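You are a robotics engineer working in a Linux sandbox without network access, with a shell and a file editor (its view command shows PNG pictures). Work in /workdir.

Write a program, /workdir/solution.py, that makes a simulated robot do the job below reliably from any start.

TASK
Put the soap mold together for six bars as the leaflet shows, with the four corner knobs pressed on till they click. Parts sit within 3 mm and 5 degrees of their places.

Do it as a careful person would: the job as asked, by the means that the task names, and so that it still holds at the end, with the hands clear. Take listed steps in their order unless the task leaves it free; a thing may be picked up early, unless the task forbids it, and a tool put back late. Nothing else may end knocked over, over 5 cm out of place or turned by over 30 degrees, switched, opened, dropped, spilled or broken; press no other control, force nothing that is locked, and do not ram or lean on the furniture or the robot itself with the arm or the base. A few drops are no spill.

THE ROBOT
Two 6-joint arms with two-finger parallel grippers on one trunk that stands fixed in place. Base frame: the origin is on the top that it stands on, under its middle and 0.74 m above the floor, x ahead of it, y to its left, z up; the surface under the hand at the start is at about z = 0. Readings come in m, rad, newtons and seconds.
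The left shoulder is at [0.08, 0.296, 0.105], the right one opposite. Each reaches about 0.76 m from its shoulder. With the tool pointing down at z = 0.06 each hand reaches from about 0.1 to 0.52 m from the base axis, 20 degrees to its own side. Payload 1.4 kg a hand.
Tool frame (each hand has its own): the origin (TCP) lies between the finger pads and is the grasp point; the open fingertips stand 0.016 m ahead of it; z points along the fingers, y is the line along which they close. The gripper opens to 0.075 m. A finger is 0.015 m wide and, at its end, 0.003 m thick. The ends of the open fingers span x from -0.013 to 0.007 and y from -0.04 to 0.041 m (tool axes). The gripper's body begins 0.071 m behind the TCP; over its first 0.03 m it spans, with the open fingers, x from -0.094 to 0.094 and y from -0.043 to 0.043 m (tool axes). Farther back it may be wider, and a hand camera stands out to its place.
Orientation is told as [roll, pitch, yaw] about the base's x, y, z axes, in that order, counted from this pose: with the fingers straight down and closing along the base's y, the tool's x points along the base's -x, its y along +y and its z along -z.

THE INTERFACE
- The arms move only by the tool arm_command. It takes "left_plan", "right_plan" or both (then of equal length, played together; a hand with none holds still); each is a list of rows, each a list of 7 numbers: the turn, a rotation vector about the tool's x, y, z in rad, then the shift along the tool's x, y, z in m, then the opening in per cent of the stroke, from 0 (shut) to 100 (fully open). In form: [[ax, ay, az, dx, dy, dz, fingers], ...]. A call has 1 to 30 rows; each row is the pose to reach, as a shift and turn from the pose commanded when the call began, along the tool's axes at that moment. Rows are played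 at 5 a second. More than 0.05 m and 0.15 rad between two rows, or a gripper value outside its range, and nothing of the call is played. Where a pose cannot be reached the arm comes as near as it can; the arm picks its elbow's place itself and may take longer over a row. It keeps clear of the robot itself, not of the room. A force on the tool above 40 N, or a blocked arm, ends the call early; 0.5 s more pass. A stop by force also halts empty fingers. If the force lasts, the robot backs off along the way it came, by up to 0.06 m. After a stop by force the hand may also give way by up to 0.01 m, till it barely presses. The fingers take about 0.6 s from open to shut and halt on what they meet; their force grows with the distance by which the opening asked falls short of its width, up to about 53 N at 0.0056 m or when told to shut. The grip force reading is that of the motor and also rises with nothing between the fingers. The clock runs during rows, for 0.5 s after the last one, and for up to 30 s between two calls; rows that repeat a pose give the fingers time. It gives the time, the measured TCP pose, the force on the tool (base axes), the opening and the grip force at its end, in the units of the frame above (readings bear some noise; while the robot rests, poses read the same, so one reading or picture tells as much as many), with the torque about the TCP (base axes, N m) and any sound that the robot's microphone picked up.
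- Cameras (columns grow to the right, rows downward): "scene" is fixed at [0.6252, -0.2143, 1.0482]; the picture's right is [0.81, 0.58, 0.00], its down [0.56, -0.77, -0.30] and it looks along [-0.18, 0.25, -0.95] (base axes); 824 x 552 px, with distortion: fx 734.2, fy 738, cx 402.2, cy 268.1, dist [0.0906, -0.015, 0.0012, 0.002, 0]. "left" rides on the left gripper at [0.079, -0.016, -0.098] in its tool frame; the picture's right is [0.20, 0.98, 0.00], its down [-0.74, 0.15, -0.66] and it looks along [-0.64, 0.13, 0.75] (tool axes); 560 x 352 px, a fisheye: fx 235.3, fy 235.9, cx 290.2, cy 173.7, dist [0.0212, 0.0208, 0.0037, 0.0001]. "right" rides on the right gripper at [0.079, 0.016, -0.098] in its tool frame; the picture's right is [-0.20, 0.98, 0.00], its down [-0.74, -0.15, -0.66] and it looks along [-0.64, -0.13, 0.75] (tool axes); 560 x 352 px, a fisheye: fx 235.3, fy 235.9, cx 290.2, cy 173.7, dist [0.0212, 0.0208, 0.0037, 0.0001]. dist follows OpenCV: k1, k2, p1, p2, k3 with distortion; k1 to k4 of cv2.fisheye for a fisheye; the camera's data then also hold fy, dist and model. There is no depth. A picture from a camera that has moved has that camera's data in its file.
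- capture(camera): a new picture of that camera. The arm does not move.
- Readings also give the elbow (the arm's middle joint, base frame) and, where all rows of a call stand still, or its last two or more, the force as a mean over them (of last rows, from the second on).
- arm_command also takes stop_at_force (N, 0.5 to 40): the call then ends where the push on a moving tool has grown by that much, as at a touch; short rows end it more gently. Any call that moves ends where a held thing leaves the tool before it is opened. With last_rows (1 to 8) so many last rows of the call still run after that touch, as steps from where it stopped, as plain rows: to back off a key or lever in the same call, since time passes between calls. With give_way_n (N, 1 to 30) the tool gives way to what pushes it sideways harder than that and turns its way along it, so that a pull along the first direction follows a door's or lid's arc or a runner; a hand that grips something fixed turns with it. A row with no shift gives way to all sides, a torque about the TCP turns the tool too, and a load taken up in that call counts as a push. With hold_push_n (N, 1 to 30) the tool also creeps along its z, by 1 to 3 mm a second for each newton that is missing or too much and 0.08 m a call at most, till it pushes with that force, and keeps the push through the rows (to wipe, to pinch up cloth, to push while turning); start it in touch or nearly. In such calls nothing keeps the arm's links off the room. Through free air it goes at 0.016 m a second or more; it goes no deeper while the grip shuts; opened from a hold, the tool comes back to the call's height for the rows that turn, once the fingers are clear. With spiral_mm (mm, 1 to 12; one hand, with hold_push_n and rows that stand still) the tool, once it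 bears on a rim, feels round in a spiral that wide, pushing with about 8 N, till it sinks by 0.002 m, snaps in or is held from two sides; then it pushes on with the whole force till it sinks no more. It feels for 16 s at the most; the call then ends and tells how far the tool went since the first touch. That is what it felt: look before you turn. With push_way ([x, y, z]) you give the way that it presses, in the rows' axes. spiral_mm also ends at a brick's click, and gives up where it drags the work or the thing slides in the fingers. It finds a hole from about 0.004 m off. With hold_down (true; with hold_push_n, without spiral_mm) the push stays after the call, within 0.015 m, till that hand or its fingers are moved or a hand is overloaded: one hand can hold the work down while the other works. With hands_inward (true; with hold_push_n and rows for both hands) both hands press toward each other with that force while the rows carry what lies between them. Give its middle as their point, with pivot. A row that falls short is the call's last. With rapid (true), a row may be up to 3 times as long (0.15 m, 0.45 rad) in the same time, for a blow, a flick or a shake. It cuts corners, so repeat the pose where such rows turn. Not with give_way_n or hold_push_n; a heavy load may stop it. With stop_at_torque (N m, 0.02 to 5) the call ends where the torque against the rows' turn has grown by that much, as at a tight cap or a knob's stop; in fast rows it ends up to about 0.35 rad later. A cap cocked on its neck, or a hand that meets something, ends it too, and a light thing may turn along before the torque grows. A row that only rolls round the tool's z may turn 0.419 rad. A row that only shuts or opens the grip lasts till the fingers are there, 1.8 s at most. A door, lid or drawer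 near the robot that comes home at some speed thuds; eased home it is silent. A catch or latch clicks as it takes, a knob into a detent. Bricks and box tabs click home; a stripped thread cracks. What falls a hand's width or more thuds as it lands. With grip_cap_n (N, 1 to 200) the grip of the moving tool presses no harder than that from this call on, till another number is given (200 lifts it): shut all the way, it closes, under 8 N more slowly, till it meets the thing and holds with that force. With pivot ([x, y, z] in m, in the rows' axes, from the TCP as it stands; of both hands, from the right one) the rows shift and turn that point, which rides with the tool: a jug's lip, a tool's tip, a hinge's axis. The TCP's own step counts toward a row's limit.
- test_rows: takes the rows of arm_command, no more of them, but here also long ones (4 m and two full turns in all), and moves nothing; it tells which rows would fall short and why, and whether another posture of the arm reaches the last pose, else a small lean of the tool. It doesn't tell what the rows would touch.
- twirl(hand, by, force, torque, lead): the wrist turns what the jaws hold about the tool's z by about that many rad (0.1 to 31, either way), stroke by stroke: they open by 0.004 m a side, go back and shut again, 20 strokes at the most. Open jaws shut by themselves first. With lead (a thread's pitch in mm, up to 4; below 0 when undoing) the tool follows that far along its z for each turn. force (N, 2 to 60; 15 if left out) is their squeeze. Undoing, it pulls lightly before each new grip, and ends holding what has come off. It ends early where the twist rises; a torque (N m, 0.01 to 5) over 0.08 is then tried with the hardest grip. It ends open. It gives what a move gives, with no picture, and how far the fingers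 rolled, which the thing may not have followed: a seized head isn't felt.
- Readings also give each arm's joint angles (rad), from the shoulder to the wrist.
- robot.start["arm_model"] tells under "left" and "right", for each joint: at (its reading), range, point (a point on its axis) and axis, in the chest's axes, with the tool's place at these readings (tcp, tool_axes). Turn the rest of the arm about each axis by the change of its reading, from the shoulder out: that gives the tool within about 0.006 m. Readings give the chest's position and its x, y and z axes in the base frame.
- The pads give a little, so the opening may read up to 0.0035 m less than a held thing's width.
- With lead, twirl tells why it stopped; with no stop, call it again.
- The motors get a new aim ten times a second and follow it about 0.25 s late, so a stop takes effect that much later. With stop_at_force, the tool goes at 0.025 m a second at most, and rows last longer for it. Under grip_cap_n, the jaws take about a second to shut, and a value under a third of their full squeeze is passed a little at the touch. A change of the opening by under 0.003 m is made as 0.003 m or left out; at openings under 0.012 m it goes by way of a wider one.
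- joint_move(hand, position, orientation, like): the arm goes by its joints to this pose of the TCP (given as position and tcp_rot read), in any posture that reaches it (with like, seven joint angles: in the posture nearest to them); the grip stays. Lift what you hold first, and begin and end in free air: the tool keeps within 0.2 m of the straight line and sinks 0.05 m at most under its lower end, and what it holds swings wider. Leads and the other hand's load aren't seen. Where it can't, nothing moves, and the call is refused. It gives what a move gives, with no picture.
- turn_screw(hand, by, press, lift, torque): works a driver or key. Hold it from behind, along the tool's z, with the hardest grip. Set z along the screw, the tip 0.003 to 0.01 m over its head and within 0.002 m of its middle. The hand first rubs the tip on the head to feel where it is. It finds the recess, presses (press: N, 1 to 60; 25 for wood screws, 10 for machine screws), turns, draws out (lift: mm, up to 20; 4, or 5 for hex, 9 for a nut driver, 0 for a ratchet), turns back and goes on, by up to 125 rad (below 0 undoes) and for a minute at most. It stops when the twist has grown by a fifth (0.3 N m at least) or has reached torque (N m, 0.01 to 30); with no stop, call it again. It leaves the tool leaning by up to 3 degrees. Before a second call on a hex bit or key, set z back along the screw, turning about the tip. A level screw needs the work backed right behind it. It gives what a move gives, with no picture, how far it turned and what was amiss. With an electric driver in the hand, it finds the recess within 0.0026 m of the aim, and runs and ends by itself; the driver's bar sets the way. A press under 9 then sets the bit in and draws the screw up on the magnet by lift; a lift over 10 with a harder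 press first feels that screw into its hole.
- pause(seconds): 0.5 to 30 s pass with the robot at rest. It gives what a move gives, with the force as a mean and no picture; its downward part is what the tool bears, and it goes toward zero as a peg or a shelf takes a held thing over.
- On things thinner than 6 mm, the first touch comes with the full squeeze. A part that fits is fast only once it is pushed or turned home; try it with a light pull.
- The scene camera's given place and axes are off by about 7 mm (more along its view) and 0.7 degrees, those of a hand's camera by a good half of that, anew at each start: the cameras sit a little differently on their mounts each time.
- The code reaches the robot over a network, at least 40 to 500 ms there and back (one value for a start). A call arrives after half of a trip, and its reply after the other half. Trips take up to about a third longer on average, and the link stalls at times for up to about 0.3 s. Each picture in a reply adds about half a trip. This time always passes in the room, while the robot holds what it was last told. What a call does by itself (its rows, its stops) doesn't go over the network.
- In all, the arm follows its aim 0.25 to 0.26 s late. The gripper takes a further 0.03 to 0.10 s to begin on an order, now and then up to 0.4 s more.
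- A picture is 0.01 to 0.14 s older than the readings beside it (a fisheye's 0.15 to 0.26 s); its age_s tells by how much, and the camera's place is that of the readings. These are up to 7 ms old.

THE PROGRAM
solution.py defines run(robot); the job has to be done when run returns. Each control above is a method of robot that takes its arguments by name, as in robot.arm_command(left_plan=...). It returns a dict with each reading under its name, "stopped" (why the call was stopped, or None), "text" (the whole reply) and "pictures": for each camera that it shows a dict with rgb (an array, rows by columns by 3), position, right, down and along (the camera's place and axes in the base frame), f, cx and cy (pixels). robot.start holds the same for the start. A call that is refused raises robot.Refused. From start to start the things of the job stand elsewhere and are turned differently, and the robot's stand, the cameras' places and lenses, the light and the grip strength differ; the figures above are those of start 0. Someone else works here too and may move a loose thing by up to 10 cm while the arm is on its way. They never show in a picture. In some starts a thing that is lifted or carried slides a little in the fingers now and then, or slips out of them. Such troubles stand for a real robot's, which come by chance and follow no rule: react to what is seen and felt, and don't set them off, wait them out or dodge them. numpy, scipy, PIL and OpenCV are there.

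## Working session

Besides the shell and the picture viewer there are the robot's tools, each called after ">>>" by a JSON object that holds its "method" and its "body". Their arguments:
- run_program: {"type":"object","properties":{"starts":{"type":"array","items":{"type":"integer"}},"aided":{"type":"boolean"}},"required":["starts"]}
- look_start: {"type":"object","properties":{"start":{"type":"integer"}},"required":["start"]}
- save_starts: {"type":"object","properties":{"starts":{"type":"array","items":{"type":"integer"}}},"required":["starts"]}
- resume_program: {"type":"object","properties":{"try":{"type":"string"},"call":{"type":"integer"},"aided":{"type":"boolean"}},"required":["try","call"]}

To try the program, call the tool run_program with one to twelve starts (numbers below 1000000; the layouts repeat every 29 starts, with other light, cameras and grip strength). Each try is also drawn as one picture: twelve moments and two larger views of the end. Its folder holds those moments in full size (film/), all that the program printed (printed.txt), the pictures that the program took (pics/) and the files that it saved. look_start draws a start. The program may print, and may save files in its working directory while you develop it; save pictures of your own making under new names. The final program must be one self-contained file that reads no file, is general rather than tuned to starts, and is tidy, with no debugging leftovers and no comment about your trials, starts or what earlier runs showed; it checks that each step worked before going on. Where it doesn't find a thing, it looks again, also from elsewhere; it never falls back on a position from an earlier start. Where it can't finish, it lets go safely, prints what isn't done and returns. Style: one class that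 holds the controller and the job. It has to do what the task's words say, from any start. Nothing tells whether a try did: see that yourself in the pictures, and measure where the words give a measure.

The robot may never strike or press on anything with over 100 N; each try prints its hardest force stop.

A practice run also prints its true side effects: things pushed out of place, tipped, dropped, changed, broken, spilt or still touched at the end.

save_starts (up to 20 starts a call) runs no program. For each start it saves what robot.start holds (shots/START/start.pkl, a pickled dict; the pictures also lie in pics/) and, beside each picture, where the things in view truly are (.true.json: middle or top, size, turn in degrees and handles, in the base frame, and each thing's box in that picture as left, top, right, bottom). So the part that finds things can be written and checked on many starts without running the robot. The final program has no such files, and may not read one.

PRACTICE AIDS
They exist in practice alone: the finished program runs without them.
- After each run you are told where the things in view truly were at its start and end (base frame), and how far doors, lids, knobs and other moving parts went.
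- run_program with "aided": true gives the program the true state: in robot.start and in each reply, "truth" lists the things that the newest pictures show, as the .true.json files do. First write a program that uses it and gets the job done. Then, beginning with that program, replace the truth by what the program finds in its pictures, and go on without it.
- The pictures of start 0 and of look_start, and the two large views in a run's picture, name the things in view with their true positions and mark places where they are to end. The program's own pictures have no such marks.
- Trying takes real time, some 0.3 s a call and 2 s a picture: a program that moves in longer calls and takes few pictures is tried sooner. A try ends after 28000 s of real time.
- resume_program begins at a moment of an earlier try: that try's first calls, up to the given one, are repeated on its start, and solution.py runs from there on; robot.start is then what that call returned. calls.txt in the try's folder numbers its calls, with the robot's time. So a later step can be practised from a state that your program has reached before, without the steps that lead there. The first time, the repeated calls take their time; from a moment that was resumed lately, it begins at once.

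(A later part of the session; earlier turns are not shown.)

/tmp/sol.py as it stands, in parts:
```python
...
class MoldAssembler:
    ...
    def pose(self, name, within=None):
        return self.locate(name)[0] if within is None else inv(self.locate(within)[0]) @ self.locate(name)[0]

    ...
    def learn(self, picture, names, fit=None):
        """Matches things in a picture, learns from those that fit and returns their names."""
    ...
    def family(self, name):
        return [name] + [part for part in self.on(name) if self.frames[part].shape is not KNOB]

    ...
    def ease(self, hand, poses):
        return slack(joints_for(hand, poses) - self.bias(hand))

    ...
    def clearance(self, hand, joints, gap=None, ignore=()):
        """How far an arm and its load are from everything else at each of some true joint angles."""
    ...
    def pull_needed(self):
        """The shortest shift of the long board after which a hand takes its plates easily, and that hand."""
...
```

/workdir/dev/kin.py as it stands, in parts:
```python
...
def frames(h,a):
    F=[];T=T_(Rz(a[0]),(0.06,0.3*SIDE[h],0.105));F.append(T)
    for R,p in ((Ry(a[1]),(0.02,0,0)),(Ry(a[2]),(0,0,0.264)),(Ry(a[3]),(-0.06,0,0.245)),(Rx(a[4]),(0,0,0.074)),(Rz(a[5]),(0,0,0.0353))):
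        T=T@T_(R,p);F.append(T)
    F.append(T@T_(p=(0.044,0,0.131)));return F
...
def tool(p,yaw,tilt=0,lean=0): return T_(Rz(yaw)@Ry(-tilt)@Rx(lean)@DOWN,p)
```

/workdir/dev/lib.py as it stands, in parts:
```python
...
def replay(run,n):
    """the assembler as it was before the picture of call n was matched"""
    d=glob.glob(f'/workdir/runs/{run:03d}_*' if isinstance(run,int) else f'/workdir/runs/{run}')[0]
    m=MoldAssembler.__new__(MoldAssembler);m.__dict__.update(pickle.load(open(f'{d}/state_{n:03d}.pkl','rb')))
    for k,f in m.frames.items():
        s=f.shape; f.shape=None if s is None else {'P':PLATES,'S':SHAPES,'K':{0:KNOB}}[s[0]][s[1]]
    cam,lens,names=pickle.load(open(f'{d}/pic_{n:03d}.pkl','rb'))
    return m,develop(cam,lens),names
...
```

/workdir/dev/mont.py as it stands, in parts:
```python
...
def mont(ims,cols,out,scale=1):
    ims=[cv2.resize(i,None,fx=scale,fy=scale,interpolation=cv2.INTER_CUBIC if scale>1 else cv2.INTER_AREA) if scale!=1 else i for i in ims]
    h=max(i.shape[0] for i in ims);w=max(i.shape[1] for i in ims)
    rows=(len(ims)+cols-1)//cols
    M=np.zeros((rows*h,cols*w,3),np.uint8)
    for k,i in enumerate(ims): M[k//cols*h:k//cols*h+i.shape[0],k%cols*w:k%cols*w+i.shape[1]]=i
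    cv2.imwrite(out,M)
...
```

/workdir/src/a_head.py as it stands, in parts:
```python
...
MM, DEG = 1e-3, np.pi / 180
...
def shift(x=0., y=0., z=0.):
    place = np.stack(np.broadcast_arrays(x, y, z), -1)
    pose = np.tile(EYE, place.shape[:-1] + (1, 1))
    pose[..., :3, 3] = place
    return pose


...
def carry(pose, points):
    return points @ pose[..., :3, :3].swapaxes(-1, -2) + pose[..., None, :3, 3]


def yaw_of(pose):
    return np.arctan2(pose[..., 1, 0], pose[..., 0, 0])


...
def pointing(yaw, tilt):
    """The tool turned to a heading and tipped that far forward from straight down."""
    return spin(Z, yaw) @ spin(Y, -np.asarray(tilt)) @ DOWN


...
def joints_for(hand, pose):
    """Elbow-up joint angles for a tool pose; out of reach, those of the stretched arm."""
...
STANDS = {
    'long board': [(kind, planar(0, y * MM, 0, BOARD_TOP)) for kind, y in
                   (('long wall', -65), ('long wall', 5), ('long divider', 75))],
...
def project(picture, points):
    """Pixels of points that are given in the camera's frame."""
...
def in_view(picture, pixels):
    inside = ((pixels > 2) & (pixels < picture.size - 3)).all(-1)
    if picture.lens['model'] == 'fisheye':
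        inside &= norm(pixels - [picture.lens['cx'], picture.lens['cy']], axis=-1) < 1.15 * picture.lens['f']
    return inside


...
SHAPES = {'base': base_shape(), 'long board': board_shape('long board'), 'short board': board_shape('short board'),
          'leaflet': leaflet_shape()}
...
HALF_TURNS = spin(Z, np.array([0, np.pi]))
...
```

```bash
cd /workdir; grep -v "^> park\|^     [bls][aoeh][sna]*[a-z ]* \[" runs/012*/log.txt | cut -c1-170
```

```text
runs/012_start0/log.txt:  #3 t=4 left camera: left_fingers=0.96/161
runs/012_start0/log.txt:  #6 t=8 right camera: right_fingers=0.94/161
runs/012_start0/log.txt:> survey #6 t=8 []
runs/012_start0/log.txt:  #7 t=8 scene: base=0.86/406
runs/012_start0/log.txt:  #7 t=8 scene: long_board=0.85/351 long_wall_0=0.94/117 long_wall_1=0.93/118 long_divider_2=0.93/135
runs/012_start0/log.txt:  #7 t=8 scene: short_board=0.83/327 short_wall_0=0.91/65 short_wall_1=0.93/64 cross_divider_2=0.90/74 cross_divider_3=0.92/74
runs/012_start0/log.txt:  #7 t=8 scene: leaflet=0.90/197
runs/012_start0/log.txt:     bias left [0. 0. 0. 0. 0. 0.]
runs/012_start0/log.txt:     bias right [0. 0. 0. 0. 0. 0.]
runs/012_start0/log.txt:> bring_base #7 t=8 []
runs/012_start0/log.txt:> reach_for #7 t=8 ['right', 'base', 0.05, 0.05]
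runs/012_start0/log.txt:  #9 t=24 right camera: base=0.74/758 long_board=0.83/117 long_wall_1=0.77/65 long_divider_2=0.79/74
runs/012_start0/log.txt:  #11 t=26 right camera: base=0.73/830
runs/012_start0/log.txt:> close_on #13 t=30 ['right', 'base', 0.024]
runs/012_start0/log.txt:  #21 t=48 scene: base=0.79/418
runs/012_start0/log.txt:     bias left [0. 0. 0. 0. 0. 0.]
runs/012_start0/log.txt:     bias right [ 0.1  1.8 -2.8  2.   0.1  1.7]
runs/012_start0/log.txt:> bring_board #21 t=48 []
runs/012_start0/log.txt:> reach_for #21 t=48 ['left', 'long divider 2', 0.04, 0.035]
runs/012_start0/log.txt:Traceback (most recent call last):
runs/012_start0/log.txt:  File "solution.py", line 1320, in run
runs/012_start0/log.txt:    m.run()
runs/012_start0/log.txt:    ~~~~~^^
runs/012_start0/log.txt:  File "solution.py", line 1233, in run
runs/012_start0/log.txt:    self.bring_board()
runs/012_start0/log.txt:    ~~~~~~~~~~~~~~~~^^
runs/012_start0/log.txt:  File "solution.py", line 1307, in g
runs/012_start0/log.txt:    r = f(self, *a, **k)
runs/012_start0/log.txt:  File "solution.py", line 1141, in bring_board
runs/012_start0/log.txt:    self.reach_for(hand, part, grip, 0.04, 0.035)
runs/012_start0/log.txt:    ~~~~~~~~~~~~~~^^^^^^^^^^^^^^^^^^^^^^^^^^^^^^^
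runs/012_start0/log.txt:  File "solution.py", line 1307, in g
runs/012_start0/log.txt:    r = f(self, *a, **k)
runs/012_start0/log.txt:  File "solution.py", line 1094, in reach_for
runs/012_start0/log.txt:    self.travel(hand, shift(z=height) @ self.pose(name) @ grip)
runs/012_start0/log.txt:    ~~~~~~~~~~~^^^^^^^^^^^^^^^^^^^^^^^^^^^^^^^^^^^^^^^^^^^^^^^^
runs/012_start0/log.txt:  File "solution.py", line 934, in travel
runs/012_start0/log.txt:    self.travel_to_joints(hand, self.aim(hand, goal) + self.bias(hand))
runs/012_start0/log.txt:    ~~~~~~~~~~~~~~~~~~~~~^^^^^^^^^^^^^^^^^^^^^^^^^^^^^^^^^^^^^^^^^^^^^^
runs/012_start0/log.txt:  File "solution.py", line 925, in travel_to_joints
runs/012_start0/log.txt:    way = self.route(hand, self.joints[hand] + self.bias(hand), end)
runs/012_start0/log.txt:  File "solution.py", line 879, in route
runs/012_start0/log.txt:    raise RuntimeError(f'the {hand} arm finds no clear way')
runs/012_start0/log.txt:RuntimeError: the left arm finds no clear way
runs/012_start0/log.txt:
runs/012_start0/log.txt:calls 24 clock 47.5 cpu 15.121545377
runs/012_start2/log.txt:  #3 t=5 left camera: left_fingers=0.96/153
runs/012_start2/log.txt:  #6 t=9 right camera: right_fingers=0.96/170
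runs/012_start2/log.txt:> survey #6 t=9 []
runs/012_start2/log.txt:  #7 t=9 scene: base=0.87/361
runs/012_start2/log.txt:  #7 t=9 scene: long_board=0.82/312 long_wall_0=0.92/106 long_wall_1=0.93/106 long_divider_2=0.90/119
runs/012_start2/log.txt:  #7 t=9 scene: short_board=0.82/353 short_wall_0=0.94/67 short_wall_1=0.92/65 cross_divider_2=0.90/75 cross_divider_3=0.90/71
runs/012_start2/log.txt:  #7 t=9 scene: leaflet=0.92/146
runs/012_start2/log.txt:     bias left [0. 0. 0. 0. 0. 0.]
runs/012_start2/log.txt:     bias right [0. 0. 0. 0. 0. 0.]
runs/012_start2/log.txt:> bring_base #7 t=9 []
runs/012_start2/log.txt:> reach_for #7 t=9 ['left', 'base', 0.05, 0.05]
runs/012_start2/log.txt:  #10 t=29 left camera: base=0.84/603 long_board=0.80/56 long_divider_2=0.67/18
runs/012_start2/log.txt:  #12 t=31 left camera: base=0.79/493
runs/012_start2/log.txt:> close_on #14 t=34 ['left', 'base', 0.024]
runs/012_start2/log.txt:  #22 t=54 scene: base=0.86/356
runs/012_start2/log.txt:     bias left [ 1.8 -0.5  0.7  2.7 -2.   0.8]
runs/012_start2/log.txt:     bias right [0. 0. 0. 0. 0. 0.]
runs/012_start2/log.txt:> bring_board #22 t=54 []
runs/012_start2/log.txt:     bias left [ 1.8 -0.5  0.7  2.7 -2.   0.8]
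runs/012_start2/log.txt:     bias right [0. 0. 0. 0. 0. 0.]
runs/012_start2/log.txt:> fit_plate #22 t=54 ['long wall']
runs/012_start2/log.txt:> reach_for #22 t=54 ['left', 'long wall 0', 0.034]
runs/012_start2/log.txt:  #25 t=62 left camera: long_wall_0=0.83/146 long_board=0.80/242 long_wall_1=0.90/146 long_divider_2=0.81/177
runs/012_start2/log.txt:  #27 t=65 left camera: long_wall_0=0.85/150 long_board=0.84/251 long_wall_1=0.84/139 long_divider_2=0.81/172
runs/012_start2/log.txt:> close_on #29 t=68 ['left', 'long wall 0', 0.006]
runs/012_start2/log.txt:> insert #33 t=75 ['left', 'long wall 0']
runs/012_start2/log.txt:     slip gain 0.6
runs/012_start2/log.txt:  #35 t=82 left camera: base=0.81/340 long_wall_0=0.83/80
runs/012_start2/log.txt:     slip gain -0.1
runs/012_start2/log.txt:  #40 t=88 left camera: base=0.80/445 long_wall_0=0.84/77
runs/012_start2/log.txt:   aligned [-0.2 -0.4 -0.1  1.6 -0.1 55.9]
runs/012_start2/log.txt:     slip gain 1.1
runs/012_start2/log.txt:  #44 t=92 left camera: base=0.82/455 long_wall_0=0.84/76
runs/012_start2/log.txt:   aligned [ 0.2 -0.  -0.2  0.4  0.5 56.4]
runs/012_start2/log.txt:     slip gain 0.6
runs/012_start2/log.txt:  #46 t=94 left camera: base=0.81/454 long_wall_0=0.85/77
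runs/012_start2/log.txt:   aligned [ 0.1 -0.1 -0.2  0.3  0.1 56.5]
runs/012_start2/log.txt:   down 0 [ 0.3  0.1 -0.2 -0.7  0.3 49.3]
runs/012_start2/log.txt:   down 0 [ 0.3 -0.  -0.  -0.4  0.6 42.3]
runs/012_start2/log.txt:   down 0 [ 0.2 -0.  -0.2 -0.3  0.2 35.4]
runs/012_start2/log.txt:   down 0 [ 0.1 -0.1 -0.1 -0.4  0.6 27.7]
runs/012_start2/log.txt:   down 0 [ 0.1 -0.1 -0.2 -0.7 -0.  20.4]
runs/012_start2/log.txt:   down 0 [ 0.3  0.1 -0.2 -0.6 -0.  12.7]
runs/012_start2/log.txt:   down 0 [ 0.3 -0.  -0.1 -0.3  0.1  5.8]
runs/012_start2/log.txt:   down 0 [ 0.3 -0.1 -0.   0.  -0.   1.1]
runs/012_start2/log.txt:  #58 t=115 left camera: long_wall_0=0.78/91 base=0.81/445
runs/012_start2/log.txt:   end [ 0.3  0.1 -0.3  0.1  0.2  0.2]
runs/012_start2/log.txt:     bias left [ 0.6 -0.4  0.6  2.3 -2.  -0.7]
runs/012_start2/log.txt:     bias right [0. 0. 0. 0. 0. 0.]
runs/012_start2/log.txt:> fit_plate #58 t=115 ['long wall']
runs/012_start2/log.txt:> reach_for #58 t=115 ['left', 'long wall 1', 0.034]
runs/012_start2/log.txt:  #60 t=120 left camera: long_wall_1=0.86/144 long_board=0.76/291 long_divider_2=0.90/148
runs/012_start2/log.txt:  #62 t=122 left camera: long_wall_1=0.87/147 long_board=0.77/324 long_divider_2=0.89/147
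runs/012_start2/log.txt:> close_on #64 t=126 ['left', 'long wall 1', 0.006]
runs/012_start2/log.txt:> insert #68 t=133 ['left', 'long wall 1']
runs/012_start2/log.txt:     slip gain 2.0
runs/012_start2/log.txt:  #71 t=140 left camera: base=0.81/448 long_wall_1=0.86/81 long_wall_0=0.93/111
runs/012_start2/log.txt:     slip gain 1.0
runs/012_start2/log.txt:  #76 t=147 left camera: base=0.81/496 long_wall_1=0.85/76 long_wall_0=0.92/111
runs/012_start2/log.txt:   aligned [ 0.2  0.1 -0.   0.  -0.2 55.1]
runs/012_start2/log.txt:     slip gain 0.1
runs/012_start2/log.txt:  #78 t=149 left camera: base=0.80/495 long_wall_1=0.86/77 long_wall_0=0.91/111
runs/012_start2/log.txt:   aligned [ 0.2  0.1 -0.1  0.2 -0.3 55.1]
runs/012_start2/log.txt:     slip gain 0.4
runs/012_start2/log.txt:  #80 t=151 left camera: base=0.81/495 long_wall_1=0.85/77 long_wall_0=0.91/111
runs/012_start2/log.txt:   aligned [ 0.2  0.2 -0.1  0.4 -0.3 55. ]
runs/012_start2/log.txt:   down 0 [-0.1 -0.  -0.3  0.4 -0.3 50.3]
runs/012_start2/log.txt:   down 0 [-0.4 -0.2 -0.3  0.7 -0.3 50.3]
runs/012_start2/log.txt:     slip gain 0.7
runs/012_start2/log.txt:  #84 t=162 left camera: base=0.80/537 long_wall_1=0.82/60 long_wall_0=0.89/113
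runs/012_start2/log.txt:   down 1 [ 0.3 -0.5 -0.3  1.6  0.1 41.3]
runs/012_start2/log.txt:   down 0 [ 0.4 -0.5 -0.2  2.3  0.2 33.4]
runs/012_start2/log.txt:   down 0 [ 0.1 -0.6 -0.2  2.   0.2 27.2]
runs/012_start2/log.txt:   down 0 [ 0.2 -0.5 -0.2  1.7 -0.  20.6]
runs/012_start2/log.txt:   down 0 [ 0.1 -0.6 -0.2  1.9  0.3 13.9]
runs/012_start2/log.txt:   down 0 [ 0.1 -0.5 -0.1  1.1 -0.1  7.5]
runs/012_start2/log.txt:   down 0 [ 0.3 -0.4 -0.   1.1  0.2  1.1]
runs/012_start2/log.txt:  #94 t=180 left camera: long_wall_1=0.79/84 base=0.80/492 long_wall_0=0.91/111
runs/012_start2/log.txt:   end [-0.  -0.  -0.3  0.   0.4 -0.1]
runs/012_start2/log.txt:     bias left [ 0.4 -0.2  0.8  2.4 -2.2 -1. ]
runs/012_start2/log.txt:     bias right [0. 0. 0. 0. 0. 0.]
runs/012_start2/log.txt:> fit_plate #94 t=180 ['short wall']
runs/012_start2/log.txt:> reach_for #94 t=180 ['left', 'short wall 0', 0.034]
runs/012_start2/log.txt:  #97 t=189 left camera: short_wall_0=0.85/115 short_board=0.71/236 short_wall_1=0.90/100 cross_divider_2=0.75/132 cross_divider_3=0.75/105
runs/012_start2/log.txt:  #99 t=191 left camera: short_wall_0=0.85/123 short_board=0.71/296 short_wall_1=0.88/117 cross_divider_2=0.85/163 cross_divider_3=0.82/123
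runs/012_start2/log.txt:> close_on #101 t=195 ['left', 'short wall 0', 0.006]
runs/012_start2/log.txt:> insert #105 t=202 ['left', 'short wall 0']
runs/012_start2/log.txt:     slip gain 0.1
runs/012_start2/log.txt:  #107 t=207 left camera: base=0.78/300 short_wall_0=0.73/74 long_wall_0=0.85/137 long_wall_1=0.90/138
runs/012_start2/log.txt:     slip gain -0.4
runs/012_start2/log.txt:  #110 t=211 left camera: base=0.81/321 short_wall_0=0.82/70 long_wall_0=0.83/160 long_wall_1=0.87/143
runs/012_start2/log.txt:   aligned [ 0.3  0.3 -0.2 -0.5 -0.1 55.5]
runs/012_start2/log.txt:     slip gain -0.0
runs/012_start2/log.txt:  #113 t=214 left camera: base=0.80/320 short_wall_0=0.83/70 long_wall_0=0.82/161 long_wall_1=0.87/144
runs/012_start2/log.txt:   aligned [-0.1  0.1 -0.3  0.6 -0.5 54.7]
runs/012_start2/log.txt:     slip gain -0.2
runs/012_start2/log.txt:  #115 t=216 left camera: base=0.80/319 short_wall_0=0.84/70 long_wall_0=0.84/160 long_wall_1=0.89/144
runs/012_start2/log.txt:   aligned [ 0.   0.  -0.3  0.7 -0.2 55.5]
runs/012_start2/log.txt:   down 0 [-0.2 -0.1  0.   0.5 -0.5 46.9]
runs/012_start2/log.txt:   down 0 [-0.1 -0.1  0.1  1.1 -0.2 38.8]
runs/012_start2/log.txt:   down 0 [-0.2 -0.1  0.1  0.9 -0.1 31. ]
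runs/012_start2/log.txt:   down 0 [-0.1 -0.1  0.1  0.4  0.2 23.7]
runs/012_start2/log.txt:   down 0 [-0.3 -0.1  0.2  0.  -0.4 15.6]
runs/012_start2/log.txt:   down 0 [-0.2 -0.1  0.1  0.2 -0.1  7.1]
runs/012_start2/log.txt:   down 0 [-0.1 -0.1  0.1  0.3  0.2  1. ]
runs/012_start2/log.txt:  #126 t=236 left camera: short_wall_0=0.79/71 base=0.78/321 long_wall_0=0.83/160 long_wall_1=0.91/136
runs/012_start2/log.txt:   end [0.3 0.1 0.2 0.  0.3 2.5]
runs/012_start2/log.txt:     bias left [ 0.3 -0.   0.   2.6 -2.  -1.6]
runs/012_start2/log.txt:     bias right [0. 0. 0. 0. 0. 0.]
runs/012_start2/log.txt:> fit_plate #126 t=236 ['short wall']
runs/012_start2/log.txt:> reach_for #126 t=236 ['left', 'short wall 1', 0.034]
runs/012_start2/log.txt:  #128 t=242 left camera: short_wall_1=0.87/114 short_board=0.70/344 cross_divider_2=0.77/133 cross_divider_3=0.81/136
runs/012_start2/log.txt:  #130 t=244 left camera: short_wall_1=0.84/121 short_board=0.68/394 cross_divider_2=0.80/148 cross_divider_3=0.84/161
runs/012_start2/log.txt:> close_on #132 t=247 ['left', 'short wall 1', 0.006]
runs/012_start2/log.txt:> insert #136 t=254 ['left', 'short wall 1']
runs/012_start2/log.txt:     slip gain 0.3
runs/012_start2/log.txt:  #138 t=260 left camera: base=0.81/410 short_wall_1=0.88/75 long_wall_0=0.85/170 long_wall_1=0.87/110 short_wall_0=0.65/68
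runs/012_start2/log.txt:     slip gain 0.3
runs/012_start2/log.txt:  #143 t=266 left camera: base=0.80/450 short_wall_1=0.89/71 long_wall_0=0.88/188 long_wall_1=0.80/117 short_wall_0=0.57/67
runs/012_start2/log.txt:   aligned [ 0.   0.  -0.1  0.5 -0.9 55.5]
runs/012_start2/log.txt:     slip gain -0.0
runs/012_start2/log.txt:  #146 t=270 left camera: base=0.79/453 short_wall_1=0.91/71 long_wall_0=0.88/189 long_wall_1=0.79/115 short_wall_0=0.59/66
runs/012_start2/log.txt:   aligned [ 0.1  0.1 -0.  -0.5  0.1 55.8]
runs/012_start2/log.txt:     slip gain 1.7
runs/012_start2/log.txt:  #148 t=272 left camera: base=0.79/453 short_wall_1=0.91/70 long_wall_0=0.88/189 long_wall_1=0.80/115 short_wall_0=0.63/67
runs/012_start2/log.txt:   aligned [ 0.   0.1 -0.  -0.4  0.1 55.8]
runs/012_start2/log.txt:   down 0 [ 0.1 -0.  -0.2 -1.2 -0.1 50.4]
runs/012_start2/log.txt:   down 0 [ 0.2 -0.3 -0.1 -0.7  0.1 50.4]
runs/012_start2/log.txt:     slip gain 0.5
runs/012_start2/log.txt:  #152 t=283 left camera: base=0.78/462 short_wall_1=0.89/68 long_wall_0=0.91/194 long_wall_1=0.86/119 short_wall_0=0.66/67
runs/012_start2/log.txt:   down 1 [ 0.1 -2.  -0.2  4.3  0.7 48.5]
runs/012_start2/log.txt:     slip gain 1.3
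runs/012_start2/log.txt:  #154 t=291 left camera: base=0.79/459 short_wall_1=0.92/67 long_wall_0=0.91/195 long_wall_1=0.82/119 short_wall_0=0.69/67
runs/012_start2/log.txt:   down 2 [ 0.4 -2.2 -0.1  4.5 -0.1 48.2]
runs/012_start2/log.txt:     slip gain 1.7
runs/012_start2/log.txt:  #156 t=298 left camera: base=0.79/454 short_wall_1=0.90/67 long_wall_0=0.90/195 long_wall_1=0.85/120 short_wall_0=0.69/66
runs/012_start2/log.txt:   down 3 [ 0.3 -2.1 -0.4  4.6 -0.5 48.1]
runs/012_start2/log.txt:     slip gain 0.2
runs/012_start2/log.txt:  #160 t=303 left camera: base=0.80/474 short_wall_1=0.92/70 long_wall_0=0.89/187 long_wall_1=0.80/115 short_wall_0=0.68/65
runs/012_start2/log.txt:   aligned [-0.2  0.3  0.3 -0.9 -0.6 55.1]
runs/012_start2/log.txt:     slip gain 0.5
runs/012_start2/log.txt:  #164 t=308 left camera: base=0.80/452 short_wall_1=0.91/70 long_wall_0=0.89/187 long_wall_1=0.79/117 short_wall_0=0.68/66
runs/012_start2/log.txt:   aligned [-0.1  0.2  0.1  0.1 -0.3 55.6]
runs/012_start2/log.txt:     slip gain 0.5
runs/012_start2/log.txt:  #166 t=310 left camera: base=0.80/452 short_wall_1=0.91/70 long_wall_0=0.90/186 long_wall_1=0.79/117 short_wall_0=0.67/66
runs/012_start2/log.txt:   aligned [-0.1  0.2  0.1  0.2 -0.2 55.7]
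runs/012_start2/log.txt:   down 0 [ 0.   0.1  0.2  0.1  0.2 49.7]
runs/012_start2/log.txt:   down 0 [ 0.4 -0.2  0.2  0.6  0.3 49.7]
runs/012_start2/log.txt:     slip gain 1.4
runs/012_start2/log.txt:  #170 t=321 left camera: base=0.79/478 short_wall_1=0.91/59 long_wall_0=0.91/194 long_wall_1=0.86/117 short_wall_0=0.67/65
runs/012_start2/log.txt:   down 1 [ 0.2 -0.4 -0.5  1.3  0.3 43.1]
runs/012_start2/log.txt:   down 0 [ 0.3 -0.3 -0.3  1.5 -0.1 36.8]
runs/012_start2/log.txt:   down 0 [ 0.2 -0.3 -0.2  1.4  0.5 31.7]
runs/012_start2/log.txt:   down 0 [ 0.2 -0.5 -0.   1.2  0.3 26.3]
runs/012_start2/log.txt:   down 0 [ 0.2 -0.5 -0.2  1.3  0.4 20.5]
runs/012_start2/log.txt:   down 0 [ 0.1 -0.3  0.   1.8  0.3 14.1]
runs/012_start2/log.txt:   down 0 [ 0.1 -0.3 -0.1  1.4  0.1  7.3]
runs/012_start2/log.txt:   down 0 [ 0.2 -0.5 -0.1  1.8  0.4  0.8]
runs/012_start2/log.txt:  #181 t=341 left camera: short_wall_1=0.80/63 base=0.77/458 long_wall_0=0.89/184 long_wall_1=0.80/129 short_wall_0=0.67/67
runs/012_start2/log.txt:   end [-0.1  0.2 -0.  -0.   0.3 -0.5]
runs/012_start2/log.txt:     bias left [ 0.3  0.2  0.3  2.4 -2.1 -1.6]
runs/012_start2/log.txt:     bias right [0. 0. 0. 0. 0. 0.]
runs/012_start2/log.txt:> fit_plate #181 t=341 ['long divider']
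runs/012_start2/log.txt:> reach_for #181 t=341 ['left', 'long divider 2', 0.034]
runs/012_start2/log.txt:  #183 t=346 left camera: long_divider_2=0.75/144 long_board=0.72/331
runs/012_start2/log.txt:  #185 t=348 left camera: long_divider_2=0.76/153 long_board=0.69/351
runs/012_start2/log.txt:> close_on #187 t=352 ['left', 'long divider 2', 0.004]
runs/012_start2/log.txt:> insert #191 t=359 ['left', 'long divider 2']
runs/012_start2/log.txt:     slip gain 0.4
runs/012_start2/log.txt:  #194 t=367 left camera: base=0.84/255 long_divider_2=0.86/94 long_wall_0=0.88/89 long_wall_1=0.83/93 short_wall_0=0.76/58 short_wall_1=0.90/115
runs/012_start2/log.txt:     slip gain 1.4
runs/012_start2/log.txt:  #197 t=371 left camera: base=0.84/360 long_divider_2=0.88/94 long_wall_0=0.83/84 long_wall_1=0.88/85 short_wall_0=0.74/52 short_wall_1=0.85/137
runs/012_start2/log.txt:   aligned [ 0.2  0.2 -0.1 -0.6  0.4 55.5]
runs/012_start2/log.txt:     slip gain 0.2
runs/012_start2/log.txt:  #199 t=373 left camera: base=0.83/366 long_divider_2=0.87/94 long_wall_0=0.85/83 long_wall_1=0.89/84 short_wall_0=0.77/52 short_wall_1=0.84/137
runs/012_start2/log.txt:   aligned [ 0.4  0.2 -0.1 -0.6  0.5 54.7]
runs/012_start2/log.txt:     slip gain 0.6
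runs/012_start2/log.txt:  #201 t=375 left camera: base=0.83/367 long_divider_2=0.87/95 long_wall_0=0.85/82 long_wall_1=0.88/84 short_wall_0=0.78/52 short_wall_1=0.85/138
runs/012_start2/log.txt:   aligned [ 0.4  0.3 -0.1 -0.6  0.4 54.7]
runs/012_start2/log.txt:   down 0 [ 0.   0.2  0.1 -0.2  0.1 45.8]
runs/012_start2/log.txt:   down 0 [ 0.   0.1  0.  -0.3 -0.4 37.1]
runs/012_start2/log.txt:   down 0 [ 0.   0.1  0.   0.1 -0.5 28.7]
runs/012_start2/log.txt:   down 0 [-0.1  0.   0.1  0.5 -0.1 21.6]
runs/012_start2/log.txt:   down 0 [-0.1  0.1  0.1  0.2 -0.2 12.9]
runs/012_start2/log.txt:   down 0 [ 0.   0.1  0.  -0.4  0.1  4.6]
runs/012_start2/log.txt:   down 0 [-0.3 -0.  -0.   0.5 -1.2  0.8]
runs/012_start2/log.txt:  #212 t=395 left camera: long_divider_2=0.81/116 base=0.84/345 long_wall_0=0.86/86 long_wall_1=0.85/87 short_wall_0=0.77/62 short_wall_1=0.83/133
runs/012_start2/log.txt:   end [ 0.   0.2  0.2  0.3 -0.5  0.7]
runs/012_start2/log.txt:     bias left [ 0.1  0.3  0.4  2.6 -2.3 -1.6]
runs/012_start2/log.txt:     bias right [0. 0. 0. 0. 0. 0.]
runs/012_start2/log.txt:> fit_plate #212 t=395 ['cross divider']
runs/012_start2/log.txt:> reach_for #212 t=395 ['left', 'cross divider 2', 0.034]
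runs/012_start2/log.txt:  #215 t=403 left camera: cross_divider_2=0.85/129 short_board=0.73/401 cross_divider_3=0.84/134 base=0.76/91
runs/012_start2/log.txt:  #217 t=405 left camera: cross_divider_2=0.82/131 short_board=0.70/430 cross_divider_3=0.82/139
runs/012_start2/log.txt:> close_on #218 t=408 ['left', 'cross divider 2', 0.004]
runs/012_start2/log.txt:> insert #222 t=415 ['left', 'cross divider 2']
runs/012_start2/log.txt:     slip gain 2.8
runs/012_start2/log.txt:  #225 t=423 left camera: base=0.75/291 cross_divider_2=0.82/79 long_wall_0=0.84/184 long_wall_1=0.84/92 long_divider_2=0.80/213 short_wall_0=0.90
runs/012_start2/log.txt:     slip gain 1.1
runs/012_start2/log.txt:  #228 t=427 left camera: base=0.81/334 cross_divider_2=0.75/79 long_wall_0=0.82/207 long_wall_1=0.74/90 long_divider_2=0.83/176 short_wall_0=0.86
runs/012_start2/log.txt:   aligned [ 0.3 -0.4 -0.5  1.6 -0.9 56.8]
runs/012_start2/log.txt:     slip gain 0.7
runs/012_start2/log.txt:  #233 t=433 left camera: base=0.78/337 cross_divider_2=0.81/79 long_wall_0=0.84/208 long_wall_1=0.75/91 long_divider_2=0.84/175 short_wall_0=0.89
runs/012_start2/log.txt:   aligned [ 0.1 -0.3 -0.  -0.9  0.4 56.6]
runs/012_start2/log.txt:     slip gain 0.1
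runs/012_start2/log.txt:  #235 t=435 left camera: base=0.78/337 cross_divider_2=0.81/79 long_wall_0=0.82/208 long_wall_1=0.72/91 long_divider_2=0.85/174 short_wall_0=0.85
runs/012_start2/log.txt:   aligned [ 0.1 -0.4  0.1 -1.   0.3 56.8]
runs/012_start2/log.txt:   down 0 [ 0.1 -0.4  0.2 -0.3 -0.5 49.5]
runs/012_start2/log.txt:   down 0 [ 0.1 -0.5  0.1 -0.  -0.7 43.2]
runs/012_start2/log.txt:   down 0 [ 0.2 -0.5  0.3  0.  -0.4 36.7]
runs/012_start2/log.txt:   down 0 [ 0.1 -0.4  0.1  0.  -0.7 30.8]
runs/012_start2/log.txt:   down 0 [ 0.1 -0.4  0.2 -0.  -0.3 24.5]
runs/012_start2/log.txt:   down 0 [ 0.1 -0.4  0.1  0.3  0.3 18.4]
runs/012_start2/log.txt:   down 0 [ 0.2 -0.5  0.1  0.4  0.5 12.5]
runs/012_start2/log.txt:   down 0 [ 0.2 -0.5  0.1  0.6 -0.4  6.4]
runs/012_start2/log.txt:   down 0 [ 0.2 -0.5  0.1  0.1 -0.4  1.2]
runs/012_start2/log.txt:  #248 t=458 left camera: cross_divider_2=0.81/85 base=0.79/332 long_wall_0=0.80/200 long_wall_1=0.82/85 long_divider_2=0.84/174 short_wall_0=0.89
runs/012_start2/log.txt:   end [ 0.1  0.1  0.1  0.  -0.   0.7]
runs/012_start2/log.txt:     bias left [ 0.3  0.2 -0.   2.5 -1.9 -1.7]
runs/012_start2/log.txt:     bias right [0. 0. 0. 0. 0. 0.]
runs/012_start2/log.txt:> fit_plate #248 t=458 ['cross divider']
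runs/012_start2/log.txt:> reach_for #248 t=458 ['left', 'cross divider 3', 0.034]
runs/012_start2/log.txt:  #250 t=465 left camera: cross_divider_3=0.78/128 short_board=0.76/414 base=0.77/175 long_wall_0=0.92/34 short_wall_0=0.83/40
runs/012_start2/log.txt:  #252 t=467 left camera: cross_divider_3=0.84/132 short_board=0.75/447
runs/012_start2/log.txt:> close_on #254 t=471 ['left', 'cross divider 3', 0.004]
runs/012_start2/log.txt:> insert #258 t=478 ['left', 'cross divider 3']
runs/012_start2/log.txt:     slip gain 0.9
runs/012_start2/log.txt:  #260 t=483 left camera: base=0.78/324 cross_divider_3=0.76/75 long_wall_0=0.87/182 long_wall_1=0.76/85 long_divider_2=0.81/178 short_wall_0=0.83
runs/012_start2/log.txt:     slip gain 0.4
runs/012_start2/log.txt:  #263 t=487 left camera: base=0.77/374 cross_divider_3=0.83/75 long_wall_0=0.88/212 long_wall_1=0.69/72 long_divider_2=0.88/145 short_wall_0=0.87
runs/012_start2/log.txt:   aligned [ 0.3  0.  -0.  -0.2 -0.3 56.2]
runs/012_start2/log.txt:     slip gain 2.6
runs/012_start2/log.txt:  #265 t=490 left camera: base=0.75/378 cross_divider_3=0.83/77 long_wall_0=0.87/215 long_wall_1=0.67/68 long_divider_2=0.84/142 short_wall_0=0.85
runs/012_start2/log.txt:   aligned [-0.3 -0.7 -0.2 -0.7 -1.2 55.4]
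runs/012_start2/log.txt:     slip gain -0.3
runs/012_start2/log.txt:  #268 t=493 left camera: base=0.76/377 cross_divider_3=0.82/77 long_wall_0=0.87/215 long_wall_1=0.65/71 long_divider_2=0.85/145 short_wall_0=0.84
runs/012_start2/log.txt:   aligned [-0.   0.2  0.2 -0.9  0.3 55.4]
runs/012_start2/log.txt:   down 0 [ 0.7 -0.6  0.3  3.   4.5 51.8]
runs/012_start2/log.txt:   down 0 [ 1.1 -1.   0.1  4.3  4.7 51.5]
runs/012_start2/log.txt:     slip gain 0.5
runs/012_start2/log.txt:  #272 t=505 left camera: base=0.77/372 cross_divider_3=0.74/77 long_wall_0=0.87/220 long_wall_1=0.73/80 long_divider_2=0.88/161 short_wall_0=0.83
runs/012_start2/log.txt:   down 1 [ 1.4 -2.1 -0.4  8.   4.7 52.3]
runs/012_start2/log.txt:     slip gain 0.1
runs/012_start2/log.txt:  #274 t=513 left camera: base=0.76/371 cross_divider_3=0.82/77 long_wall_0=0.87/221 long_wall_1=0.73/81 long_divider_2=0.88/160 short_wall_0=0.88
runs/012_start2/log.txt:   down 2 [ 1.6 -2.3 -0.2  8.1  6.  52.5]
runs/012_start2/log.txt:     slip gain 1.0
runs/012_start2/log.txt:  #276 t=521 left camera: base=0.74/369 cross_divider_3=0.78/77 long_wall_0=0.84/220 long_wall_1=0.77/80 long_divider_2=0.86/162 short_wall_0=0.81
runs/012_start2/log.txt:   down 3 [ 1.1 -2.3 -0.1  8.5  5.3 52.4]
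runs/012_start2/log.txt:     slip gain 0.7
runs/012_start2/log.txt:  #281 t=527 left camera: base=0.76/363 cross_divider_3=0.85/77 long_wall_0=0.86/206 long_wall_1=0.63/72 long_divider_2=0.85/145 short_wall_0=0.83
runs/012_start2/log.txt:   aligned [-0.   0.4  0.1 -0.9 -0.4 60.2]
runs/012_start2/log.txt:     slip gain -0.1
runs/012_start2/log.txt:  #284 t=530 left camera: base=0.79/356 cross_divider_3=0.87/76 long_wall_0=0.86/206 long_wall_1=0.63/74 long_divider_2=0.86/148 short_wall_0=0.83
runs/012_start2/log.txt:   aligned [ 0.5 -0.1  0.1  0.4 -0.2 61.5]
runs/012_start2/log.txt:     slip gain 0.9
runs/012_start2/log.txt:  #289 t=536 left camera: base=0.78/355 cross_divider_3=0.82/77 long_wall_0=0.85/207 long_wall_1=0.62/74 long_divider_2=0.84/147 short_wall_0=0.87
runs/012_start2/log.txt:   aligned [-0.  -0.1 -0.2  1.1 -0.8 61. ]
runs/012_start2/log.txt:   down 0 [ 0.2 -0.2  0.1 -0.2 -0.4 54.8]
runs/012_start2/log.txt:   down 0 [ 0.3 -0.2  0.2 -0.5 -0.5 47.5]
runs/012_start2/log.txt:   down 0 [ 0.2 -0.2  0.1 -0.3 -1.5 41. ]
runs/012_start2/log.txt:   down 0 [ 0.3 -0.3  0.1 -0.2 -1.3 34.5]
runs/012_start2/log.txt:   down 0 [ 0.3 -0.3  0.2 -0.5 -1.  28.4]
runs/012_start2/log.txt:   down 0 [ 0.3 -0.3  0.2  0.1 -0.1 21.8]
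runs/012_start2/log.txt:   down 0 [ 0.3 -0.3  0.2 -0.   0.4 14.9]
runs/012_start2/log.txt:   down 0 [ 0.1 -0.2  0.2 -0.8 -0.8  7.9]
runs/012_start2/log.txt:   down 0 [ 0.2 -0.3  0.1 -0.2 -0.5  2.4]
runs/012_start2/log.txt:   down 0 [ 0.3 -0.6  0.1  0.7 -0.2  2. ]
runs/012_start2/log.txt:  #303 t=562 left camera: cross_divider_3=0.85/90 base=0.78/362 long_wall_0=0.85/204 long_wall_1=0.77/68 long_divider_2=0.89/138 short_wall_0=0.83
runs/012_start2/log.txt:   end [-0.1  0.5  0.4  0.2  0.2  1. ]
runs/012_start2/log.txt:     bias left [ 0.3  0.1  0.2  2.4 -2.  -1.6]
runs/012_start2/log.txt:     bias right [0. 0. 0. 0. 0. 0.]
runs/012_start2/log.txt:calls 303 clock 562.4 cpu 61.350393647
```

```bash
cd /workdir/dev; cat > r3.py <<'EOF'
from lib import *
m,pic,names=replay(12,21);m.learn(pic,names)
print({n:(m.pose(n)[:2,3],round(yaw_of(m.pose(n))/DEG)) for n in SHAPES})
pull,hand=m.pull_needed();print(pull[:2,3],hand)
for part, turn, tilt in product(m.family('long board')[1:], HALF_TURNS[:1], np.arange(30, 61, 6) * DEG):
    grip = turn @ shift(0.012 - m.frames[part].shape.half, 0, 0.042) @ pointing(0, tilt);tool=m.pose(part)@grip
    up=shift(z=0.035)@tool
    print(part,round(tilt/DEG),tool[:3,3],round(m.ease(hand,tool),2),round(m.ease(hand,up),2),m.clearance(hand,joints_for(hand,np.array([tool,up])),0.04,[part]))
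print(m.joints['left'],m.clearance('left',m.joints['left']))
EOF
sed -i "s|d=glob.glob(f'/workdir/runs/{run:03d}_\*')\[0\]|d=glob.glob(f'/workdir/runs/{run:03d}_*' if isinstance(run,int) else f'/workdir/runs/{run}')[0]|" lib.py
sed -i "s/replay(12,21)/replay('012_start0',21)/" r3.py
export OMP_NUM_THREADS=1 OPENBLAS_NUM_THREADS=1; python3 r3.py
cat > r4.py <<'EOF'
from lib import *
for n in (263,265,268,272,281,284,289):
    m,pic,names=replay('012_start2',n);print(n,(m.trim['left']*1000).round(1),((joints_for('left',m.command['left'])-m.joints['left'])*1000).round(1),m.joints['left'].round(2))
EOF
python3 r4.py
```

```text
{'base': (array([ 0.393, -0.174]), 122), 'long board': (array([0.78 , 0.101]), 2), 'short board': (array([0.227, 0.098]), -5), 'leaflet': (array([0.497, 0.36 ]), 0)}
[-0.15   0.008] left
long wall 0 30 [0.712 0.033 0.052] -0.03 -0.03 [0.002 0.028]
long wall 0 36 [0.712 0.033 0.052] -0.03 -0.03 [0.01  0.037]
long wall 0 42 [0.712 0.033 0.052] -0.03 -0.03 [0.013 0.04 ]
long wall 0 48 [0.712 0.033 0.052] -0.03 -0.03 [0.015 0.033]
long wall 0 54 [0.712 0.033 0.052] -0.03 -0.03 [0.017 0.028]
long wall 0 60 [0.712 0.033 0.052] -0.03 -0.03 [0.008 0.036]
long wall 1 30 [0.709 0.103 0.052] -0.03 -0.03 [0.009 0.036]
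long wall 1 36 [0.709 0.103 0.052] -0.03 -0.03 [0.012 0.04 ]
long wall 1 42 [0.709 0.103 0.052] -0.03 -0.03 [0.015 0.03 ]
long wall 1 48 [0.709 0.103 0.052] -0.03 -0.03 [0.023 0.033]
long wall 1 54 [0.709 0.103 0.052] 0.04 -0.03 [0.024 0.043]
long wall 1 60 [0.709 0.103 0.052] 0.26 0.2 [0.01  0.042]
long divider 2 30 [0.697 0.173 0.052] -0.03 -0.03 [0.017 0.041]
long divider 2 36 [0.697 0.173 0.052] -0.03 -0.03 [0.016 0.042]
long divider 2 42 [0.697 0.173 0.052] -0.03 -0.03 [0.024 0.043]
long divider 2 48 [0.697 0.173 0.052] 0.18 0.01 [0.028 0.046]
long divider 2 54 [0.697 0.173 0.052] 0.34 0.28 [0.024 0.033]
long divider 2 60 [0.697 0.173 0.052] 0.44 0.4 [0.01  0.026]
[-0.214 -0.549  1.703  1.348 -0.003 -0.008] 0.02392354709625006
263 [-0.2  4.7 -1.1 -2.4  2.7 -0.6] [ 4.5 10.6 -6.2  3.9  7.8  5.7] [-0.19 -0.31  2.14  0.98  0.58  1.08]
265 [-0.2  4.7 -1.1 -2.4  2.7 -0.6] [-0.7 -1.2 -2.3 -2.8  0.8 -2. ] [-0.19 -0.3   2.13  0.98  0.59  1.08]
268 [-0.4  6.3 -6.1 -3.6 -2.3 -2.5] [ 1.5  5.4 -6.3 -2.8  2.   1.7] [-0.2  -0.3   2.13  0.98  0.57  1.06]
272 [-0.4  6.3 -6.1 -3.6 -2.3 -2.5] [  1.7  15.2   7.4  11.1 -23.3   1.3] [-0.21 -0.3   2.17  0.91  0.59  1.06]
281 [-2.7 -9.6  5.1 -3.8 -2.5 -2.1] [ 1.8 -7.9  7.4 -7.3  5.1  2.9] [-0.21 -0.3   2.11  1.    0.56  1.06]
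284 [ 1.2 -8.6  5.6 -5.6  3.9  3. ] [ 2.3 -0.2  1.5 -0.4  5.5  6.9] [-0.21 -0.3   2.11  0.99  0.56  1.06]
289 [ 4.4 -9.4  3.8 -2.5  3.4  0.4] [ 5.  -8.7  5.9 -4.4  2.   0.5] [-0.21 -0.29  2.11  1.    0.57  1.06]
```

View /workdir/runs/012_start0/film.png

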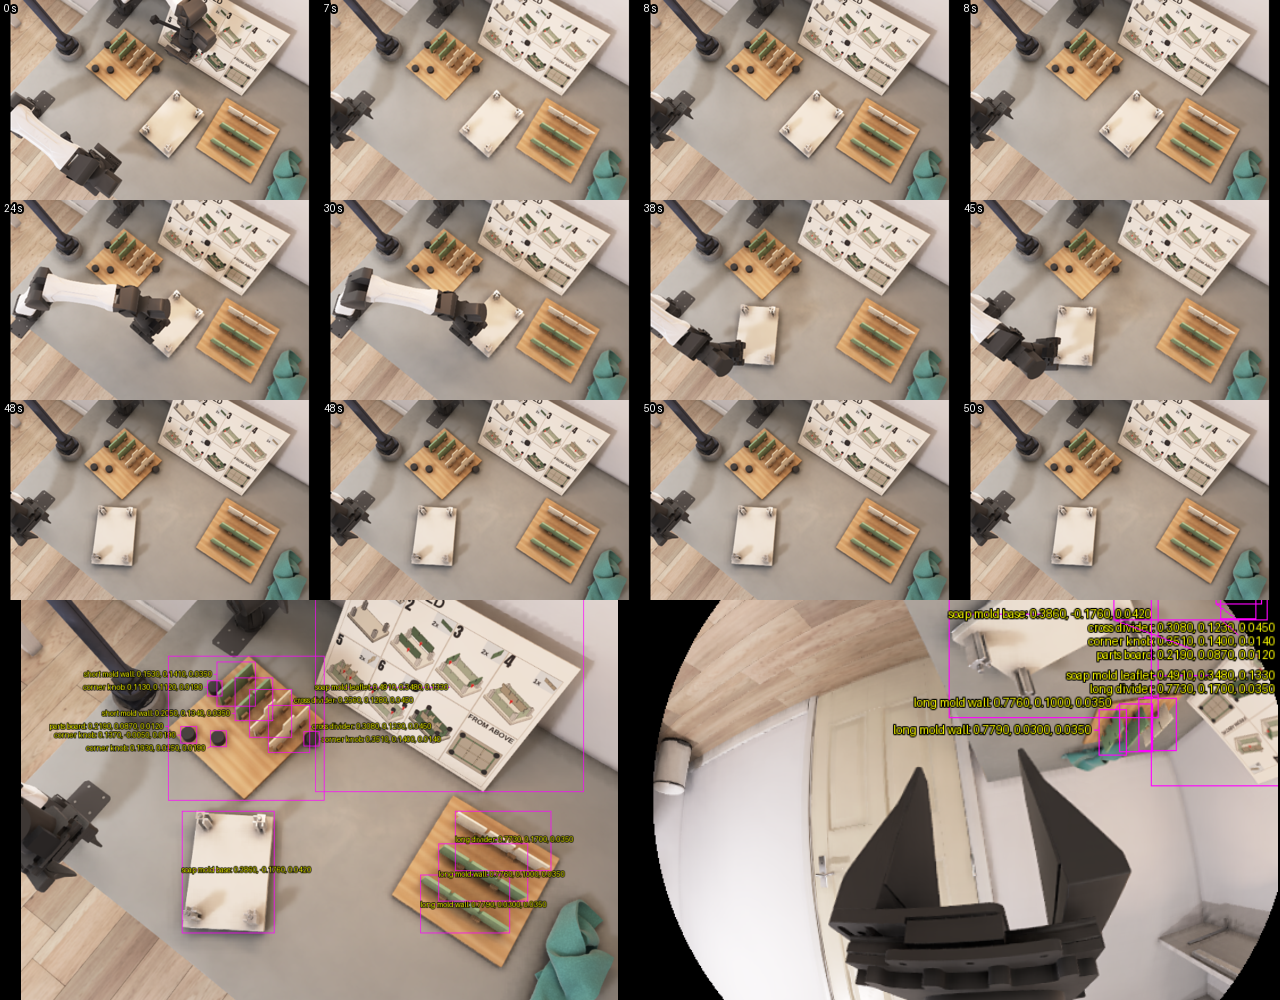

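```bash
cd /workdir/runs; for d in 012_start0 012_start2 011_start2; do ls -l --time-style=full-iso $d/o003.jpg $d/log.txt $d/film.png $d/solution.py| awk '{print $7,$9}'; done; sed -n '6,40p' 012_start2/calls.txt | tr '\n' ';'
```

```text
00:00:00.000000000 012_start0/film.png
10:50:01.700215420 012_start0/log.txt
10:49:03.462341922 012_start0/o003.jpg
10:48:59.645424949 012_start0/solution.py
00:00:00.000000000 012_start2/film.png
11:00:45.139343087 012_start2/log.txt
10:49:03.209885537 012_start2/o003.jpg
10:48:57.562120403 012_start2/solution.py
00:00:00.000000000 011_start2/film.png
10:42:42.669778929 011_start2/log.txt
10:39:07.345750223 011_start2/o003.jpg
10:39:01.695851670 011_start2/solution.py
6 9.4 s capture;7 9.7 s capture;8 27.4 s arm_command;9 28.8 s arm_command;10 28.9 s capture;11 31.0 s arm_command;12 31.1 s capture;13 33.2 s arm_command;14 34.4 s arm_command;15 36.0 s arm_command;16 39.4 s arm_command;17 41.1 s arm_command;18 42.7 s arm_command;19 44.7 s arm_command;20 51.4 s arm_command;21 53.7 s arm_command;22 53.8 s capture;23 60.9 s arm_command;24 62.5 s arm_command;25 62.6 s capture;26 64.6 s arm_command;27 64.7 s capture;28 67.2 s arm_command;29 68.4 s arm_command;30 69.9 s arm_command;31 71.1 s arm_command;32 73.3 s arm_command;33 75.3 s arm_command;34 81.8 s arm_command;35 81.8 s capture;36 84.1 s arm_command;37 85.3 s arm_command;38 86.5 s arm_command;39 87.7 s arm_command;40 87.8 s capture;
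```

```bash
cd /workdir/dev; cat > r5.py <<'EOF'
from lib import *
knobs=[[0.31,0.58,0.019],[0.328,0.495,0.019],[0.308,0.372,0.019],[0.353,0.352,0.015]]
ims=[]
for f in sorted(glob.glob('/workdir/runs/012_start2/pic_*.pkl')):
    n=int(f[-7:-4]);m,pic,names=replay('012_start2',n)
    if pic.camera=='scene':continue
    off=m.pose('short board')[:3,3]-[0.393,0.475,0]
    P=carry(inv(m.pose(pic.camera)),np.array(knobs)+off);px=project(pic,P)
    for k in range(4):
        if norm(P[k])<0.16 and in_view(pic,px[k]) and 40<px[k,1]<310 and 40<px[k,0]<520:
            u,v=px[k].astype(int);c=pic.rgb[v-40:v+40,u-40:u+40,::-1]
            c=cv2.resize(np.uint8(255*(c/255)**0.6),None,fx=4,fy=4,interpolation=cv2.INTER_CUBIC);cv2.putText(c,f'{n} k{k} {norm(P[k]):.2f}',(3,14),0,0.5,(0,0,255),1);ims.append(c)
print(len(ims));mont(ims[:15],5,'m.png')
EOF
export OMP_NUM_THREADS=1 OPENBLAS_NUM_THREADS=1; python3 r5.py
```

```text
Traceback (most recent call last):
  File "/workdir/dev/r5.py", line 7, in <module>
    off=m.pose('short board')[:3,3]-[0.393,0.475,0]
        ~~~~~~^^^^^^^^^^^^^^^
  File "/tmp/sol.py", line 520, in pose
    return self.locate(name)[0] if within is None else inv(self.locate(within)[0]) @ self.locate(name)[0]
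           ~~~~~~~~~~~^^^^^^
  File "/tmp/sol.py", line 526, in locate
    frame = self.frames[name]
            ~~~~~~~~~~~^^^^^^
KeyError: 'short board'
```

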